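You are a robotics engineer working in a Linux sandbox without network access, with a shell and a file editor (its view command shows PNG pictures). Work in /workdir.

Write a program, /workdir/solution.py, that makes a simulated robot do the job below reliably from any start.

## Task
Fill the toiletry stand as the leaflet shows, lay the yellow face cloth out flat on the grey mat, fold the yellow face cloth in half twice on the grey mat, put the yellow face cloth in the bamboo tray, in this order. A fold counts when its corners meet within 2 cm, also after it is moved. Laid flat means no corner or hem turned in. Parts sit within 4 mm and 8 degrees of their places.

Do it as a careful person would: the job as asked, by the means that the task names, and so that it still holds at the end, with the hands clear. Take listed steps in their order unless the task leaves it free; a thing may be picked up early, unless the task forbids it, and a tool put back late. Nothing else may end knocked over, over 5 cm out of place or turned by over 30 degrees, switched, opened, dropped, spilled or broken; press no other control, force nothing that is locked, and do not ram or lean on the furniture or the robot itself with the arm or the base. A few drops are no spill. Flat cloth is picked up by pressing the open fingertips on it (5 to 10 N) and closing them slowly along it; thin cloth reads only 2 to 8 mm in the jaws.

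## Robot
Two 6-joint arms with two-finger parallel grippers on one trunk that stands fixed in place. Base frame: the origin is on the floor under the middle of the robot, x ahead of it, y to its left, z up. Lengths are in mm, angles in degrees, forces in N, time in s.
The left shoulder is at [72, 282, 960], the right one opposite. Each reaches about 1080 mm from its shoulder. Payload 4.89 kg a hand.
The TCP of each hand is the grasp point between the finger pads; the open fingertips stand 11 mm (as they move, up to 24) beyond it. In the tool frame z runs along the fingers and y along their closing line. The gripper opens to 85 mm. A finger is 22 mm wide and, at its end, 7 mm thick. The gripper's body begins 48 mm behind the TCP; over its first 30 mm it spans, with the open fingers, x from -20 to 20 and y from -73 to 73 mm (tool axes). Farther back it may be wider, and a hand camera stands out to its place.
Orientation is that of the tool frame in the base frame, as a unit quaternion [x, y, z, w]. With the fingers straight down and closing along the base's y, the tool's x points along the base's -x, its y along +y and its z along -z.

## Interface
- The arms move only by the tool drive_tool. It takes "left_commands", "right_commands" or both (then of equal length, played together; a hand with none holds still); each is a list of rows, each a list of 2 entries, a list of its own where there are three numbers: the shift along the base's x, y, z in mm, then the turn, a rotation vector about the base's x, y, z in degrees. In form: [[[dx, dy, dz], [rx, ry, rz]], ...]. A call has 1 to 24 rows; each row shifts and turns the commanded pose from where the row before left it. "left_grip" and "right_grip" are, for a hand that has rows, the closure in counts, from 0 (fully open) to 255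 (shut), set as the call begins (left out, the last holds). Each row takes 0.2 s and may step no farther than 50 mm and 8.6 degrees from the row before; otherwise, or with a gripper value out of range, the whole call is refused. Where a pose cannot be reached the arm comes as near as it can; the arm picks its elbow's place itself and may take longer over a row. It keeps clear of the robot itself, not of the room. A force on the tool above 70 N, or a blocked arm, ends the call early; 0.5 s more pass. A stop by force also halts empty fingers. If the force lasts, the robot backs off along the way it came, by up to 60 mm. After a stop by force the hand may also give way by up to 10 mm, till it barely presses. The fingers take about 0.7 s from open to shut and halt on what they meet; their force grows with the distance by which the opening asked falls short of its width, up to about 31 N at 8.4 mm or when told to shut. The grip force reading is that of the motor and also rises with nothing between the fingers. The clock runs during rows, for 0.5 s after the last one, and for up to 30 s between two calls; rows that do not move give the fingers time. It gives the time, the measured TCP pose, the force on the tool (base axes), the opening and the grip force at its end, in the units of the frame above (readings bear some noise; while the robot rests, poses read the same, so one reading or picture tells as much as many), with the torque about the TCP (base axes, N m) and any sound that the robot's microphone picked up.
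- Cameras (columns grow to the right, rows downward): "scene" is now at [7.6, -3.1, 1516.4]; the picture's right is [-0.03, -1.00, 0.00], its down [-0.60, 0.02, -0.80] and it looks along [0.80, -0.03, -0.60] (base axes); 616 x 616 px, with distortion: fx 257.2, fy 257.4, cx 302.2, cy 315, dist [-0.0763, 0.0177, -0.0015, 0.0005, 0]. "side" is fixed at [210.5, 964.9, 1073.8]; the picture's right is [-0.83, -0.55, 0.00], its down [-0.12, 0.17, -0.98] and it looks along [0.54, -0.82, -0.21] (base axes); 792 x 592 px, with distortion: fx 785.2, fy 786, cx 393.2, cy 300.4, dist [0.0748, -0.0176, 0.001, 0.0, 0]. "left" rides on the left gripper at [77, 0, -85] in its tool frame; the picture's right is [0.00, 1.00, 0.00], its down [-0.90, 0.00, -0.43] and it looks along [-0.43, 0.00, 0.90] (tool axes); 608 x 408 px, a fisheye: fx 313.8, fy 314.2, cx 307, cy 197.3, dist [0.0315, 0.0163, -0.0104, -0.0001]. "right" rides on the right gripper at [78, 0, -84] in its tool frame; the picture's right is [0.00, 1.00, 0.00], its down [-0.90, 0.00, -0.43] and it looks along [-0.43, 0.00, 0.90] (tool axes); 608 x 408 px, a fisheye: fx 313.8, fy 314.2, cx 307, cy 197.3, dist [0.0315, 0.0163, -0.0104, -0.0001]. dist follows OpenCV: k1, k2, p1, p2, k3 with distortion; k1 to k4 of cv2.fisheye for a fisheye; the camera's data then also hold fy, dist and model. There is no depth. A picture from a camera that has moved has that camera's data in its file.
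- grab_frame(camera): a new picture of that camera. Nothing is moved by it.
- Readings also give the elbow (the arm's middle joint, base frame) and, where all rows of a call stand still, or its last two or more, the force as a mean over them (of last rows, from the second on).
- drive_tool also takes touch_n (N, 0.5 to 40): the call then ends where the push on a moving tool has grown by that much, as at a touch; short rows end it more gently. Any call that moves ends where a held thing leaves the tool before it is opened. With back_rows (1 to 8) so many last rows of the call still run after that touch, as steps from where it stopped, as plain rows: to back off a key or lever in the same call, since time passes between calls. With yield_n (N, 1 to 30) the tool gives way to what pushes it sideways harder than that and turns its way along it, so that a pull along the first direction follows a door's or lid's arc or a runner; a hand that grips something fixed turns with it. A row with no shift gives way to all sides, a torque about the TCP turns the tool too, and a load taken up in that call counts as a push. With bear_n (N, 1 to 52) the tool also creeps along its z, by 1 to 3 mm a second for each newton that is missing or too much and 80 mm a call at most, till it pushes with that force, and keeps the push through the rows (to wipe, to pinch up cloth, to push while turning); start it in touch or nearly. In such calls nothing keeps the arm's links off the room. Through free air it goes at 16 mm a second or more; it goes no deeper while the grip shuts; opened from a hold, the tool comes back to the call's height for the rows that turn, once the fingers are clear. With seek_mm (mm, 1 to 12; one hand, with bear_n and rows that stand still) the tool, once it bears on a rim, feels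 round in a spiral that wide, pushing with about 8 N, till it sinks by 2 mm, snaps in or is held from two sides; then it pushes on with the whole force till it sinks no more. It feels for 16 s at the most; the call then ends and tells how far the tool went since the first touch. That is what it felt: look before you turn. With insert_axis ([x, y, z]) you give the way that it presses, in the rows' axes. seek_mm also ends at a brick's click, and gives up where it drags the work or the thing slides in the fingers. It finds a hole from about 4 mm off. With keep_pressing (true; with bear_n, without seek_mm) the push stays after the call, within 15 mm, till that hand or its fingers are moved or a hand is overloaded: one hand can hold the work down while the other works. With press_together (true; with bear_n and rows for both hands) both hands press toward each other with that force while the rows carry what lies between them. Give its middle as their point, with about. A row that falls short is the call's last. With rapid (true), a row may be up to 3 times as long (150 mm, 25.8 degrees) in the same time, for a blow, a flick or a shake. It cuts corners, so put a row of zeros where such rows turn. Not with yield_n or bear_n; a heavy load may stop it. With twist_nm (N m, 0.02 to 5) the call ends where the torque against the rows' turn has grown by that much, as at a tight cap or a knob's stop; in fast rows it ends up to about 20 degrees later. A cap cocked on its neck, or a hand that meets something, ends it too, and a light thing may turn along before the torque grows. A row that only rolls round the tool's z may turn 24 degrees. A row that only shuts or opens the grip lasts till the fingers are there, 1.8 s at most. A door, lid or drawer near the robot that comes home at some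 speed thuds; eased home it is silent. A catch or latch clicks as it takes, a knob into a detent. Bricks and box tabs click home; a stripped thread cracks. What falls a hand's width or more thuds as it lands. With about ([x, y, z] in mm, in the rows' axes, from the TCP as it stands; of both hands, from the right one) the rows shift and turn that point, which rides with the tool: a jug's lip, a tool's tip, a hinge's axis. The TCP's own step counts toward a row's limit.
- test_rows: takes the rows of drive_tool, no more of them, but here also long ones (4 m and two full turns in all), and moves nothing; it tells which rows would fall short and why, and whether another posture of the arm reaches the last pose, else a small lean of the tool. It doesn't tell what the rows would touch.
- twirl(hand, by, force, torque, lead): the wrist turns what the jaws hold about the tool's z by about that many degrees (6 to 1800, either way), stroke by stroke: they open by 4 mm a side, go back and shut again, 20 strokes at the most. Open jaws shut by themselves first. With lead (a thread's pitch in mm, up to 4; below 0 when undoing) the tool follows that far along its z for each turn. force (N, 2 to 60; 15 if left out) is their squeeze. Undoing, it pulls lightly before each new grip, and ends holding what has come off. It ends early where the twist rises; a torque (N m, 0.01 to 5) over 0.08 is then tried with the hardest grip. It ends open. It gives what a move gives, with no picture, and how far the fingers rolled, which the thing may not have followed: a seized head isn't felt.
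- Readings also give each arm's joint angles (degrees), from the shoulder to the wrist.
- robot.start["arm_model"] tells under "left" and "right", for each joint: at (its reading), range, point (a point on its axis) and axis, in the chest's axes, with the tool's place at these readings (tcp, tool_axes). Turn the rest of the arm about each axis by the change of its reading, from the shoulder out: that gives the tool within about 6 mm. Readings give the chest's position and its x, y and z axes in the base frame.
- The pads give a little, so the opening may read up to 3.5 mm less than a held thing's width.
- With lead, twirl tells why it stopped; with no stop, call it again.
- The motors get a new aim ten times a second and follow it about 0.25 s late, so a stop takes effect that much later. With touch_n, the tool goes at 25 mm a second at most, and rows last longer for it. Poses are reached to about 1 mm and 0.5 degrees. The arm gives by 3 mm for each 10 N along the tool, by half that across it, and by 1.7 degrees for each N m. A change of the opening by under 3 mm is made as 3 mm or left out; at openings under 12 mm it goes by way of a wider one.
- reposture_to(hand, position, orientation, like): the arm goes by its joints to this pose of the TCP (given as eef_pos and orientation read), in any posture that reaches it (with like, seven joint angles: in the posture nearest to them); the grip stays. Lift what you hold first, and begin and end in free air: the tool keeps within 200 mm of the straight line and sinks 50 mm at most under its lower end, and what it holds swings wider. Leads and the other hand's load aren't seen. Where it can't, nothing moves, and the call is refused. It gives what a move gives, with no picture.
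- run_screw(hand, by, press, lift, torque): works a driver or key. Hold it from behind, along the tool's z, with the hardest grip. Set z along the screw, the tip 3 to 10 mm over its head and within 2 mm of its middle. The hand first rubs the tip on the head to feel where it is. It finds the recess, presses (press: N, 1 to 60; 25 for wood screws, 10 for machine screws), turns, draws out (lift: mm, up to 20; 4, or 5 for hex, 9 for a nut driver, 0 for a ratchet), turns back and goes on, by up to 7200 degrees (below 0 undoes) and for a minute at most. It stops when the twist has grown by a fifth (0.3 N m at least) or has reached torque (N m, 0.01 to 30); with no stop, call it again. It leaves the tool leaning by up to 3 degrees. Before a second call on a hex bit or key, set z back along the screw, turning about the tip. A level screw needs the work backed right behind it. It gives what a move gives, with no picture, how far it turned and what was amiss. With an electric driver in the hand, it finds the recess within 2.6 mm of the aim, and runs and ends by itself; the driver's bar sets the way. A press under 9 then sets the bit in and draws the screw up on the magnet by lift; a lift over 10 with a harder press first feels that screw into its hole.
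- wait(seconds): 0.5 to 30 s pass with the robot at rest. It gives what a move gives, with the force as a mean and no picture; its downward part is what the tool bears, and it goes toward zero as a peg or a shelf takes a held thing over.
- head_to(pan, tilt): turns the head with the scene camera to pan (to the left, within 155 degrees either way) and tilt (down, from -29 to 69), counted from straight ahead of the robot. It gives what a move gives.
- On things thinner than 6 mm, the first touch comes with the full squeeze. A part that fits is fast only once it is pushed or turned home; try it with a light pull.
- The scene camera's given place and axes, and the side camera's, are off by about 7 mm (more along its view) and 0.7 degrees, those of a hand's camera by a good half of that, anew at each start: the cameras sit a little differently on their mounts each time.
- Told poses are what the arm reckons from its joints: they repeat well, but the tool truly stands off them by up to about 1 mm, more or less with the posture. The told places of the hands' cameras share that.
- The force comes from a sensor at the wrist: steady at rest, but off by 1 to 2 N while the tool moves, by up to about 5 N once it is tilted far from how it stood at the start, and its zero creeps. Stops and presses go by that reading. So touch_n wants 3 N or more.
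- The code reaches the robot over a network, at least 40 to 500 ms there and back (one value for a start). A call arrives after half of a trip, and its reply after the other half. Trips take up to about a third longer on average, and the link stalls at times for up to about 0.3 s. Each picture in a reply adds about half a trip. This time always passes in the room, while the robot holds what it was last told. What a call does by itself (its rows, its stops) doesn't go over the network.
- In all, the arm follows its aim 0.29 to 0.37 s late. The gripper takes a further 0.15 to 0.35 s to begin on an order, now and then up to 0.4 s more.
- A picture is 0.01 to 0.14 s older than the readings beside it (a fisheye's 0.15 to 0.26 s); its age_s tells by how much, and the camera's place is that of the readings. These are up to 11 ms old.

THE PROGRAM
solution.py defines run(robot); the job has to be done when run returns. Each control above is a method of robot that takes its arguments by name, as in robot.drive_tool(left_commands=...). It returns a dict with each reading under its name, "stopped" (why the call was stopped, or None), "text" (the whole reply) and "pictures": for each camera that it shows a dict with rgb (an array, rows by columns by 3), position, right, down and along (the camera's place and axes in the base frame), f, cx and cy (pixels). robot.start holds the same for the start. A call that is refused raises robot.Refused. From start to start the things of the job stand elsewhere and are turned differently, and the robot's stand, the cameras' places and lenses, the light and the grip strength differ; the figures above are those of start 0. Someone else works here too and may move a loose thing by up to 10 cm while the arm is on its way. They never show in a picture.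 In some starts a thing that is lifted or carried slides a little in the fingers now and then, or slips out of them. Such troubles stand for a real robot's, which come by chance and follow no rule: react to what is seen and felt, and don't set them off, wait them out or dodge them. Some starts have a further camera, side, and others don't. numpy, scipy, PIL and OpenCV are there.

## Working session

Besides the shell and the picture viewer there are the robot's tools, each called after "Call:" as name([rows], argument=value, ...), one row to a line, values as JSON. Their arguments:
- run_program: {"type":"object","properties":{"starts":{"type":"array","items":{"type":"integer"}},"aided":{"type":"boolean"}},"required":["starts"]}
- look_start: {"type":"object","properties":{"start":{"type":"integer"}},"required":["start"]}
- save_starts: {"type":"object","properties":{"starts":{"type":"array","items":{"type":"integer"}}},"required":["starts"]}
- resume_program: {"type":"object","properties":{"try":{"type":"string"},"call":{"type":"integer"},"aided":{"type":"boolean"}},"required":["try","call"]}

Start 0 reads:
t: 0.0
left_eef_pos: [703.2, 339.8, 1030.5]
left_orientation: [0.0, 1.0, 0.0, 0.0]
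left_ft_force: [0.0, 0.0, 0.0]
left_ft_torque: [0.0, 0.0, 0.0]
left_grip_width: 85.2
left_gripper_force: 0.0
left_joint angles: [-4.8, 20.8, 0.0, 81.6, 102.5, 90.0, -4.8]
left_elbow: [211.0, 425.9, 1357.1]
right_eef_pos: [530.2, -181.8, 1026.1]
right_orientation: [0.0, 1.0, 0.0, -0.001]
right_ft_force: [0.0, 0.0, 0.0]
right_ft_torque: [0.0, 0.0, 0.0]
right_grip_width: 85.2
right_gripper_force: 0.0
right_joint angles: [12.1, 4.8, 0.0, 102.3, 107.0, 90.0, 12.1]
right_elbow: [92.9, -405.9, 1384.0]
chest position: [-0.1, 0.2, 959.9]
chest axes: [[1.0, 0.0, 0.0], [0.0, 1.0, 0.0], [0.0, 0.0, 1.0]]
head pan, tilt: [-1.9, 36.7]
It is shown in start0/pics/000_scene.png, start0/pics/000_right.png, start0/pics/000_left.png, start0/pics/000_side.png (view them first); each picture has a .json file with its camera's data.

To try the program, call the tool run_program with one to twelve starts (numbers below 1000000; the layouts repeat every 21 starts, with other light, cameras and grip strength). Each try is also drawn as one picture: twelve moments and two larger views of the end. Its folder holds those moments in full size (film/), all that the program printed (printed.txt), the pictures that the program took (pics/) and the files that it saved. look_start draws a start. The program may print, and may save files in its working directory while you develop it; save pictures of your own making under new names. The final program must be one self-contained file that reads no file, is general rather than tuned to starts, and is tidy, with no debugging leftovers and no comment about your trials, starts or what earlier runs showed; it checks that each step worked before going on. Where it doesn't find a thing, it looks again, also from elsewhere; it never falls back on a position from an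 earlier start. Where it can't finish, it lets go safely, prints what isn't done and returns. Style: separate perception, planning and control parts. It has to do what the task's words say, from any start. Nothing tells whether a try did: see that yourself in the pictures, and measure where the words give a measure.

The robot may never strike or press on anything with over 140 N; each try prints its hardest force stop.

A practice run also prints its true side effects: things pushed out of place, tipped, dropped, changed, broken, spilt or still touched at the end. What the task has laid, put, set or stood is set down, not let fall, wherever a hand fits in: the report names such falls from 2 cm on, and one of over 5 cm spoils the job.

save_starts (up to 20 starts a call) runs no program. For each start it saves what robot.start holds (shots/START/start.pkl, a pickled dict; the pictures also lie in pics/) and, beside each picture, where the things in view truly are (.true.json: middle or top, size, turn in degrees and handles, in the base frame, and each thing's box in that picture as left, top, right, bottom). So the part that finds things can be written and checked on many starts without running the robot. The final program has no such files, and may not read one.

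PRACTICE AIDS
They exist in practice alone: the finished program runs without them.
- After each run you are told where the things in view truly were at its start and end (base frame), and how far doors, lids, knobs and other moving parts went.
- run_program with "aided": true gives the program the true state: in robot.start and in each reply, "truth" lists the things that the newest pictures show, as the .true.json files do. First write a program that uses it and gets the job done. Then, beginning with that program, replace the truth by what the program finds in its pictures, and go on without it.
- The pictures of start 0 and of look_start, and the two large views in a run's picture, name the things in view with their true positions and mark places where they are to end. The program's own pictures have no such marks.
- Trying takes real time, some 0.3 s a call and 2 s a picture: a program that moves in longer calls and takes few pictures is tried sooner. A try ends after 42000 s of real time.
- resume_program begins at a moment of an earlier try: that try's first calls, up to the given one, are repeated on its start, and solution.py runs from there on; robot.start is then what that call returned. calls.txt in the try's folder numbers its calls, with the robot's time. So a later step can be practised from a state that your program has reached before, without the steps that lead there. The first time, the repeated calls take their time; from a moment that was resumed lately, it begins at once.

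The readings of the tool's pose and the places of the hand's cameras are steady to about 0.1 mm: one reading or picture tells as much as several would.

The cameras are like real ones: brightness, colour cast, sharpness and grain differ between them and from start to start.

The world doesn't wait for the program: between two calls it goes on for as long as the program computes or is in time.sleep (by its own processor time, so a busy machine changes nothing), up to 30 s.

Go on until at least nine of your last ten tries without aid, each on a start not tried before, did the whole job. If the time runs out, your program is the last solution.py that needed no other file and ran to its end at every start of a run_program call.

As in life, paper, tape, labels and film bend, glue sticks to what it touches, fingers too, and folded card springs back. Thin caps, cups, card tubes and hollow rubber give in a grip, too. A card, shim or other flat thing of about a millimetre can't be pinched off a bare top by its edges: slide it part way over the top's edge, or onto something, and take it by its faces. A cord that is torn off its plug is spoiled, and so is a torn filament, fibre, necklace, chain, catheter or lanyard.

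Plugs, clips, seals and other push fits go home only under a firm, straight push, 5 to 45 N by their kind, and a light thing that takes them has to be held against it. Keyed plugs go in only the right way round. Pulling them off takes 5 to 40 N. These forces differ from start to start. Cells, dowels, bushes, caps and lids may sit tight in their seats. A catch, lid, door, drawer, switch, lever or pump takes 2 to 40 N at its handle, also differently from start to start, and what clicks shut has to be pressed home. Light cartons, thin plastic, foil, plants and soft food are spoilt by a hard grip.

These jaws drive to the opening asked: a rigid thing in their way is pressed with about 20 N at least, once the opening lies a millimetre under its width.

```bash
cd /workdir; ls -laR . | head -50; cat start0/pics/*.json; nproc; python3 -V; python3 -c "import cv2, scipy, numpy; print(cv2.__version__, scipy.__version__, numpy.__version__)"
```

```text
.:
total 16
drwxr-xr-x  4 agent agent 4096 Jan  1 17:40 .
drwxr-xr-x 22 root  root  4096 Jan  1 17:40 ..
drwxr-xr-x  2 agent agent 4096 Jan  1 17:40 pics
drwxr-xr-x  3 agent agent 4096 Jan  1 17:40 start0

./pics:
total 8
drwxr-xr-x 2 agent agent 4096 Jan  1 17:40 .
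drwxr-xr-x 4 agent agent 4096 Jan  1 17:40 ..

./start0:
total 12
drwxr-xr-x 3 agent agent 4096 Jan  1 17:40 .
drwxr-xr-x 4 agent agent 4096 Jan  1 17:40 ..
drwxr-xr-x 2 agent agent 4096 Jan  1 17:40 pics

./start0/pics:
total 1880
drwxr-xr-x 2 agent agent   4096 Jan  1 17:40 .
drwxr-xr-x 3 agent agent   4096 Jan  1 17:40 ..
-rw-r--r-- 1 agent agent    270 Jan  1  1970 000_left.json
-rw-r--r-- 1 agent agent 345789 Jan  1  1970 000_left.png
-rw-r--r-- 1 agent agent    271 Jan  1  1970 000_right.json
-rw-r--r-- 1 agent agent 325020 Jan  1  1970 000_right.png
-rw-r--r-- 1 agent agent    272 Jan  1  1970 000_scene.json
-rw-r--r-- 1 agent agent 542041 Jan  1  1970 000_scene.png
-rw-r--r-- 1 agent agent    270 Jan  1  1970 000_side.json
-rw-r--r-- 1 agent agent 679765 Jan  1  1970 000_side.png
{"position": [626.9, 339.7, 1114.8], "right": [0.0004, 1.0, 0.0015], "down": [0.9029, -0.0011, 0.4298], "along": [0.4298, 0.0012, -0.9029], "f": 313.8, "cx": 307.0, "cy": 197.3, "fy": 314.2, "dist": [0.0315, 0.0163, -0.0104, -0.0001], "model": "fisheye", "age_s": 0.194}{"position": [452.8, -181.0, 1110.2], "right": [0.0004, 1.0, 0.0009], "down": [0.9036, -0.0007, 0.4284], "along": [0.4284, 0.0007, -0.9036], "f": 313.8, "cx": 307.0, "cy": 197.3, "fy": 314.2, "dist": [0.0315, 0.0163, -0.0104, -0.0001], "model": "fisheye", "age_s": 0.228}{"position": [7.6, -3.1, 1516.4], "right": [-0.033, -0.9995, 0.0], "down": [-0.5974, 0.0197, -0.8017], "along": [0.8013, -0.0265, -0.5977], "f": 257.2, "cx": 302.2, "cy": 315.0, "fy": 257.4, "dist": [-0.0763, 0.0177, -0.0015, 0.0005, 0], "model": "radial", "age_s": 0.041}{"position": [210.5, 964.9, 1073.8], "right": [-0.8346, -0.5509, 0.0], "down": [-0.1155, 0.175, -0.9778], "along": [0.5386, -0.8161, -0.2096], "f": 785.2, "cx": 393.2, "cy": 300.4, "fy": 786.0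, "dist": [0.0748, -0.0176, 0.001, 0.0, 0], "model": "radial", "age_s": 0.054}2
Python 3.13.15
4.12.0 1.16.1 2.3.5
```

View /workdir/start0/pics/000_scene.png

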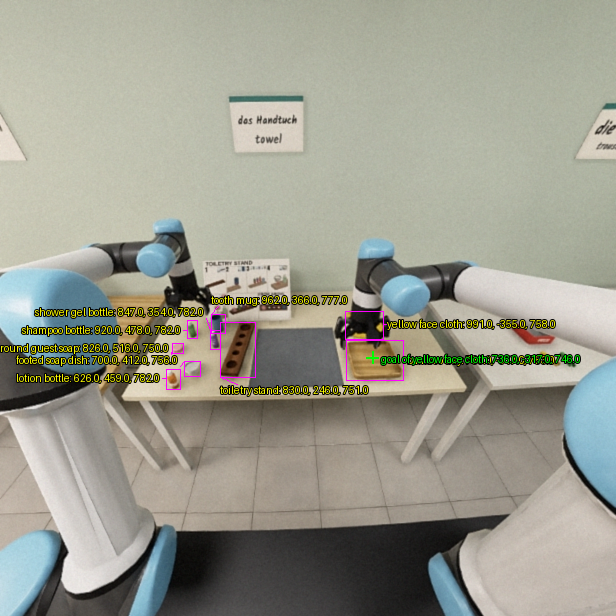

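View /workdir/start0/pics/000_right.png

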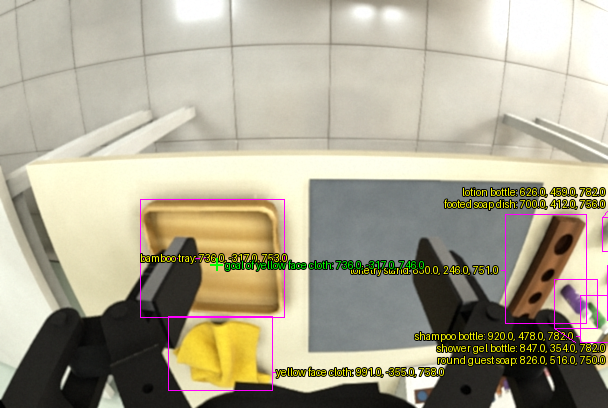

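View /workdir/start0/pics/000_left.png

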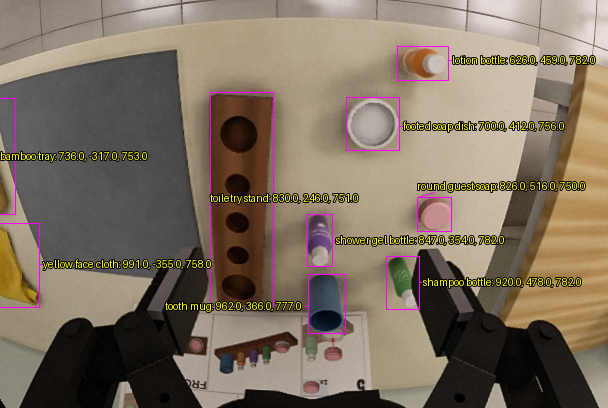

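View /workdir/start0/pics/000_side.png

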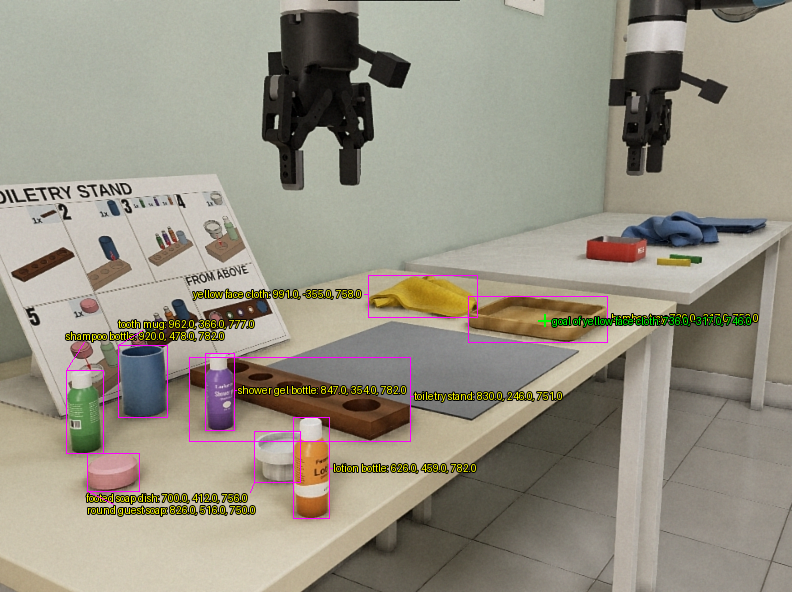

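Call:
save_starts(starts=[0,1,2,3,4,5,6,7,8,9,10,11,12,13,14,15,16,17,18,19])

```text
shots/0: start.pkl, pics/000_scene.true.json, pics/000_right.true.json, pics/000_left.true.json, pics/000_side.true.json
shots/1: start.pkl, pics/000_scene.true.json, pics/000_right.true.json, pics/000_left.true.json, pics/000_side.true.json
shots/2: start.pkl, pics/000_scene.true.json, pics/000_right.true.json, pics/000_left.true.json, pics/000_side.true.json
shots/3: start.pkl, pics/000_scene.true.json, pics/000_right.true.json, pics/000_left.true.json, pics/000_side.true.json
shots/4: start.pkl, pics/000_scene.true.json, pics/000_right.true.json, pics/000_left.true.json, pics/000_side.true.json
shots/5: start.pkl, pics/000_scene.true.json, pics/000_right.true.json, pics/000_left.true.json, pics/000_side.true.json
shots/6: start.pkl, pics/000_scene.true.json, pics/000_right.true.json, pics/000_left.true.json, pics/000_side.true.json
shots/7: start.pkl, pics/000_scene.true.json, pics/000_right.true.json, pics/000_left.true.json, pics/000_side.true.json
shots/8: start.pkl, pics/000_scene.true.json, pics/000_right.true.json, pics/000_left.true.json, pics/000_side.true.json
shots/9: start.pkl, pics/000_scene.true.json, pics/000_right.true.json, pics/000_left.true.json, pics/000_side.true.json
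shots/10: start.pkl, pics/000_scene.true.json, pics/000_right.true.json, pics/000_left.true.json, pics/000_side.true.json
shots/11: start.pkl, pics/000_scene.true.json, pics/000_right.true.json, pics/000_left.true.json, pics/000_side.true.json
shots/12: start.pkl, pics/000_scene.true.json, pics/000_right.true.json, pics/000_left.true.json, pics/000_side.true.json
shots/13: start.pkl, pics/000_scene.true.json, pics/000_right.true.json, pics/000_left.true.json, pics/000_side.true.json
shots/14: start.pkl, pics/000_scene.true.json, pics/000_right.true.json, pics/000_left.true.json, pics/000_side.true.json
shots/15: start.pkl, pics/000_scene.true.json, pics/000_right.true.json, pics/000_left.true.json, pics/000_side.true.json
shots/16: start.pkl, pics/000_scene.true.json, pics/000_right.true.json, pics/000_left.true.json, pics/000_side.true.json
shots/17: start.pkl, pics/000_scene.true.json, pics/000_right.true.json, pics/000_left.true.json, pics/000_side.true.json
shots/18: start.pkl, pics/000_scene.true.json, pics/000_right.true.json, pics/000_left.true.json, pics/000_side.true.json
shots/19: start.pkl, pics/000_scene.true.json, pics/000_right.true.json, pics/000_left.true.json, pics/000_side.true.json
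```

```bash
cd /workdir; ls shots/0 shots/0/pics; cat shots/0/pics/000_scene.true.json; echo; cat shots/0/pics/000_left.true.json; python3 -c "
import pickle
d=pickle.load(open('shots/0/start.pkl','rb'))
for k,v in d.items():
    if k=='pictures':
        for c,p in v.items(): print(c,{a:(b if a!='rgb' else b.shape) for a,b in p.items()})
    else: print(k,v)
"
```

```text
shots/0:
pics
start.pkl

shots/0/pics:
000_left.json
000_left.png
000_left.true.json
000_right.json
000_right.png
000_right.true.json
000_scene.json
000_scene.png
000_scene.true.json
000_side.json
000_side.png
000_side.true.json
{"time_s": 0.0, "things": [{"name": "toiletry stand", "centre": [830.0, 246.0, 751.0], "size": [72.0, 318.0, 22.0], "yaw": -95.0, "tilt": 0, "foot_top_z": [740.0, 762.0], "box": [220, 322, 255, 377]}, {"name": "footed soap dish", "centre": [700.0, 412.0, 756.0], "size": [58.0, 58.0, 33.0], "yaw": -83.0, "tilt": 0, "foot_top_z": [740.0, 773.0], "box": [184, 361, 200, 376]}, {"name": "shampoo bottle", "centre": [920.0, 478.0, 782.0], "size": [30.0, 30.0, 85.0], "yaw": 65.0, "tilt": 0, "foot_top_z": [740.0, 825.0], "box": [187, 320, 197, 338]}, {"name": "shower gel bottle", "centre": [847.0, 354.0, 782.0], "size": [30.0, 30.0, 85.0], "yaw": -103.0, "tilt": 0, "foot_top_z": [740.0, 825.0], "box": [210, 330, 220, 349]}, {"name": "lotion bottle", "centre": [626.0, 459.0, 782.0], "size": [30.0, 30.0, 85.0], "yaw": -79.0, "tilt": 0, "foot_top_z": [740.0, 825.0], "box": [166, 369, 180, 389]}, {"name": "tooth mug", "centre": [962.0, 366.0, 777.0], "size": [51.0, 51.0, 75.0], "yaw": 63.0, "tilt": 0, "foot_top_z": [740.0, 815.0], "box": [211, 314, 225, 333]}, {"name": "round guest soap", "centre": [826.0, 516.0, 750.0], "size": [45.0, 45.0, 21.0], "yaw": 36.0, "tilt": 0, "foot_top_z": [740.0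, 761.0], "box": [172, 343, 183, 353]}, {"name": "yellow face cloth", "centre": [991.0, -355.0, 758.0], "corners": [[898.0, -390.0, 746.0], [1058.0, -424.0, 743.0], [1082.0, -283.0, 747.0], [886.0, -264.0, 748.0]], "top_z": 791.0, "own_corners": [[1059.0, -271.0, 743.0], [1026.0, -414.0, 743.0], [986.0, -458.0, 743.0], [886.0, -264.0, 748.0]], "lies_open": 0.35, "box": [345, 311, 383, 339]}, {"name": "grey mat", "top": [785.0, 0.0, 743.0], "size": [356.0, 346.0], "yaw": -90.0}, {"name": "bamboo tray", "top": [736.0, -317.0, 746.0], "size": [182.0, 182.0], "yaw": -89.0}, {"name": "bamboo tray", "centre": [736.0, -317.0, 753.0], "size": [195.0, 195.0, 26.0], "yaw": -89.0, "tilt": 0, "foot_top_z": [740.0, 766.0], "box": [346, 340, 403, 380]}]}
{"time_s": 0.0, "things": [{"name": "toiletry stand", "centre": [830.0, 246.0, 751.0], "size": [72.0, 318.0, 22.0], "yaw": -95.0, "tilt": 0, "foot_top_z": [740.0, 762.0], "box": [210, 92, 273, 308]}, {"name": "footed soap dish", "centre": [700.0, 412.0, 756.0], "size": [58.0, 58.0, 33.0], "yaw": -83.0, "tilt": 0, "foot_top_z": [740.0, 773.0], "box": [346, 97, 399, 150]}, {"name": "shampoo bottle", "centre": [920.0, 478.0, 782.0], "size": [30.0, 30.0, 85.0], "yaw": 65.0, "tilt": 0, "foot_top_z": [740.0, 825.0], "box": [386, 256, 419, 309]}, {"name": "shower gel bottle", "centre": [847.0, 354.0, 782.0], "size": [30.0, 30.0, 85.0], "yaw": -103.0, "tilt": 0, "foot_top_z": [740.0, 825.0], "box": [307, 214, 332, 266]}, {"name": "lotion bottle", "centre": [626.0, 459.0, 782.0], "size": [30.0, 30.0, 85.0], "yaw": -79.0, "tilt": 0, "foot_top_z": [740.0, 825.0], "box": [397, 46, 448, 80]}, {"name": "tooth mug", "centre": [962.0, 366.0, 777.0], "size": [51.0, 51.0, 75.0], "yaw": 63.0, "tilt": 0, "foot_top_z": [740.0, 815.0], "box": [308, 274, 345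, 333]}, {"name": "round guest soap", "centre": [826.0, 516.0, 750.0], "size": [45.0, 45.0, 21.0], "yaw": 36.0, "tilt": 0, "foot_top_z": [740.0, 761.0], "box": [417, 197, 451, 231]}, {"name": "yellow face cloth", "centre": [991.0, -355.0, 758.0], "corners": [[898.0, -390.0, 746.0], [1058.0, -424.0, 743.0], [1082.0, -283.0, 747.0], [886.0, -264.0, 748.0]], "top_z": 791.0, "own_corners": [[1059.0, -271.0, 743.0], [1026.0, -414.0, 743.0], [986.0, -458.0, 743.0], [886.0, -264.0, 748.0]], "lies_open": 0.35, "box": [-28, 223, 39, 307]}, {"name": "grey mat", "top": [785.0, 0.0, 743.0], "size": [356.0, 346.0], "yaw": -90.0}, {"name": "bamboo tray", "top": [736.0, -317.0, 746.0], "size": [182.0, 182.0], "yaw": -89.0}, {"name": "bamboo tray", "centre": [736.0, -317.0, 753.0], "size": [195.0, 195.0, 26.0], "yaw": -89.0, "tilt": 0, "foot_top_z": [740.0, 766.0], "box": [-65, 98, 15, 214]}]}stopped None
text t: 0.0
left_eef_pos: [703.2, 339.8, 1030.5]
left_orientation: [0.0, 1.0, 0.0, 0.0]
left_ft_force: [0.0, 0.0, 0.0]
left_ft_torque: [0.0, 0.0, 0.0]
left_grip_width: 85.2
left_gripper_force: 0.0
left_joint angles: [-4.8, 20.8, 0.0, 81.6, 102.5, 90.0, -4.8]
left_elbow: [211.0, 425.9, 1357.1]
right_eef_pos: [530.2, -181.8, 1026.1]
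right_orientation: [0.0, 1.0, 0.0, -0.001]
right_ft_force: [0.0, 0.0, 0.0]
right_ft_torque: [0.0, 0.0, 0.0]
right_grip_width: 85.2
right_gripper_force: 0.0
right_joint angles: [12.1, 4.8, 0.0, 102.3, 107.0, 90.0, 12.1]
right_elbow: [92.9, -405.9, 1384.0]
chest position: [-0.1, 0.2, 959.9]
chest axes: [[1.0, 0.0, 0.0], [0.0, 1.0, 0.0], [0.0, 0.0, 1.0]]
head pan, tilt: [-1.9, 36.7]
t 0.0
left_eef_pos [703.2, 339.8, 1030.5]
left_orientation [0.0, 1.0, 0.0, 0.0]
left_ft_force [0.0, 0.0, 0.0]
left_ft_torque [0.0, 0.0, 0.0]
left_grip_width 85.2
left_gripper_force 0.0
left_joint angles [-4.8, 20.8, 0.0, 81.6, 102.5, 90.0, -4.8]
left_elbow [211.0, 425.9, 1357.1]
right_eef_pos [530.2, -181.8, 1026.1]
right_orientation [0.0, 1.0, 0.0, -0.001]
right_ft_force [0.0, 0.0, 0.0]
right_ft_torque [0.0, 0.0, 0.0]
right_grip_width 85.2
right_gripper_force 0.0
right_joint angles [12.1, 4.8, 0.0, 102.3, 107.0, 90.0, 12.1]
right_elbow [92.9, -405.9, 1384.0]
chest position [-0.1, 0.2, 959.9]
chest axes [[1.0, 0.0, 0.0], [0.0, 1.0, 0.0], [0.0, 0.0, 1.0]]
head pan, tilt [-1.9, 36.7]
scene {'position': array([   7.6,   -3.1, 1516.4]), 'right': array([-0.033 , -0.9995,  0.    ]), 'down': array([-0.5974,  0.0197, -0.8017]), 'along': array([ 0.8013, -0.0265, -0.5977]), 'f': 257.2, 'cx': 302.2, 'cy': 315.0, 'fy': 257.4, 'dist': array([-0.0763,  0.0177, -0.0015,  0.0005,  0.    ]), 'model': 'radial', 'age_s': 0.041, 'rgb': (616, 616, 3)}
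right {'position': array([ 452.8, -181. , 1110.2]), 'right': array([4.e-04, 1.e+00, 9.e-04]), 'down': array([ 9.036e-01, -7.000e-04,  4.284e-01]), 'along': array([ 4.284e-01,  7.000e-04, -9.036e-01]), 'f': 313.8, 'cx': 307.0, 'cy': 197.3, 'fy': 314.2, 'dist': array([ 0.0315,  0.0163, -0.0104, -0.0001]), 'model': 'fisheye', 'age_s': 0.228, 'rgb': (408, 608, 3)}
left {'position': array([ 626.9,  339.7, 1114.8]), 'right': array([4.0e-04, 1.0e+00, 1.5e-03]), 'down': array([ 0.9029, -0.0011,  0.4298]), 'along': array([ 0.4298,  0.0012, -0.9029]), 'f': 313.8, 'cx': 307.0, 'cy': 197.3, 'fy': 314.2, 'dist': array([ 0.0315,  0.0163, -0.0104, -0.0001]), 'model': 'fisheye', 'age_s': 0.194, 'rgb': (408, 608, 3)}
side {'position': array([ 210.5,  964.9, 1073.8]), 'right': array([-0.8346, -0.5509,  0.    ]), 'down': array([-0.1155,  0.175 , -0.9778]), 'along': array([ 0.5386, -0.8161, -0.2096]), 'f': 785.2, 'cx': 393.2, 'cy': 300.4, 'fy': 786.0, 'dist': array([ 0.0748, -0.0176,  0.001 ,  0.    ,  0.    ]), 'model': 'radial', 'age_s': 0.054, 'rgb': (592, 792, 3)}
arm_model {'left': {'at': [-4.81, 20.85, 0.0, 81.62, 102.49, 90.03, -4.81], 'range': [[-170.0, 170.0], [-95.0, 112.0], [0.0, 0.0], [2.0, 164.0], [-66.0, 273.0], [-170.0, 170.0], [-175.0, 175.0]], 'point': [[60.0, 420.0, 0.0], [71.6, 282.5, 0.0], [71.6, 282.5, 0.0], [211.3, 425.7, 397.2], [592.7, 457.8, 312.5], [603.4, 331.3, 312.5], [703.0, 339.7, 212.5]], 'axis': [[0.0, 0.0, -1.0], [-0.0839, 0.9965, 0.0], [0.0, 0.0, 0.0], [-0.0839, 0.9965, 0.0], [0.0839, -0.9965, 0.0], [0.9965, 0.0839, 0.0003], [-0.0002, -0.0006, 1.0]], 'slides': [False, False, False, False, False, False, False], 'tcp': [703.1, 339.8, 70.5], 'tool_axes': [[-1.0, 0.0, -0.0002], [0.0, 1.0, 0.0006], [0.0002, 0.0006, -1.0]]}, 'right': {'at': [12.14, 4.77, 0.0, 102.32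, 107.03, 89.98, 12.13], 'range': [[-170.0, 170.0], [-95.0, 112.0], [0.0, 0.0], [2.0, 164.0], [-66.0, 273.0], [-170.0, 170.0], [-175.0, 175.0]], 'point': [[60.0, -420.0, 0.0], [31.0, -285.1, 0.0], [31.0, -285.1, 0.0], [93.1, -405.7, 423.5], [459.4, -327.0, 308.3], [432.7, -202.8, 308.3], [530.4, -181.8, 208.2]], 'axis': [[0.0, 0.0, 1.0], [-0.2102, 0.9777, 0.0], [0.0, 0.0, 0.0], [-0.2102, 0.9777, 0.0], [0.2102, -0.9777, 0.0], [-0.9777, -0.2102, 0.0011], [-0.0012, 0.0, -1.0]], 'slides': [False, False, False, False, False, False, False], 'tcp': [530.2, -181.8, 66.1], 'tool_axes': [[-1.0, -0.0001, 0.0012], [-0.0001, 1.0, 0.0], [-0.0012, 0.0, -1.0]]}}
```

Call:
save_starts(starts=[20,21,22,23,24,25,26,27,28,29,30,31,32,33,34,35,36,37,38,39])

```text
shots/20: start.pkl, pics/000_scene.true.json, pics/000_right.true.json, pics/000_left.true.json, pics/000_side.true.json
shots/21: start.pkl, pics/000_scene.true.json, pics/000_right.true.json, pics/000_left.true.json, pics/000_side.true.json
shots/22: start.pkl, pics/000_scene.true.json, pics/000_right.true.json, pics/000_left.true.json, pics/000_side.true.json
shots/23: start.pkl, pics/000_scene.true.json, pics/000_right.true.json, pics/000_left.true.json, pics/000_side.true.json
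shots/24: start.pkl, pics/000_scene.true.json, pics/000_right.true.json, pics/000_left.true.json, pics/000_side.true.json
shots/25: start.pkl, pics/000_scene.true.json, pics/000_right.true.json, pics/000_left.true.json, pics/000_side.true.json
shots/26: start.pkl, pics/000_scene.true.json, pics/000_right.true.json, pics/000_left.true.json, pics/000_side.true.json
shots/27: start.pkl, pics/000_scene.true.json, pics/000_right.true.json, pics/000_left.true.json, pics/000_side.true.json
shots/28: start.pkl, pics/000_scene.true.json, pics/000_right.true.json, pics/000_left.true.json, pics/000_side.true.json
shots/29: start.pkl, pics/000_scene.true.json, pics/000_right.true.json, pics/000_left.true.json, pics/000_side.true.json
shots/30: start.pkl, pics/000_scene.true.json, pics/000_right.true.json, pics/000_left.true.json, pics/000_side.true.json
shots/31: start.pkl, pics/000_scene.true.json, pics/000_right.true.json, pics/000_left.true.json, pics/000_side.true.json
shots/32: start.pkl, pics/000_scene.true.json, pics/000_right.true.json, pics/000_left.true.json, pics/000_side.true.json
shots/33: start.pkl, pics/000_scene.true.json, pics/000_right.true.json, pics/000_left.true.json, pics/000_side.true.json
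shots/34: start.pkl, pics/000_scene.true.json, pics/000_right.true.json, pics/000_left.true.json, pics/000_side.true.json
shots/35: start.pkl, pics/000_scene.true.json, pics/000_right.true.json, pics/000_left.true.json, pics/000_side.true.json
shots/36: start.pkl, pics/000_scene.true.json, pics/000_right.true.json, pics/000_left.true.json, pics/000_side.true.json
shots/37: start.pkl, pics/000_scene.true.json, pics/000_right.true.json, pics/000_left.true.json, pics/000_side.true.json
shots/38: start.pkl, pics/000_scene.true.json, pics/000_right.true.json, pics/000_left.true.json, pics/000_side.true.json
shots/39: start.pkl, pics/000_scene.true.json, pics/000_right.true.json, pics/000_left.true.json, pics/000_side.true.json
```

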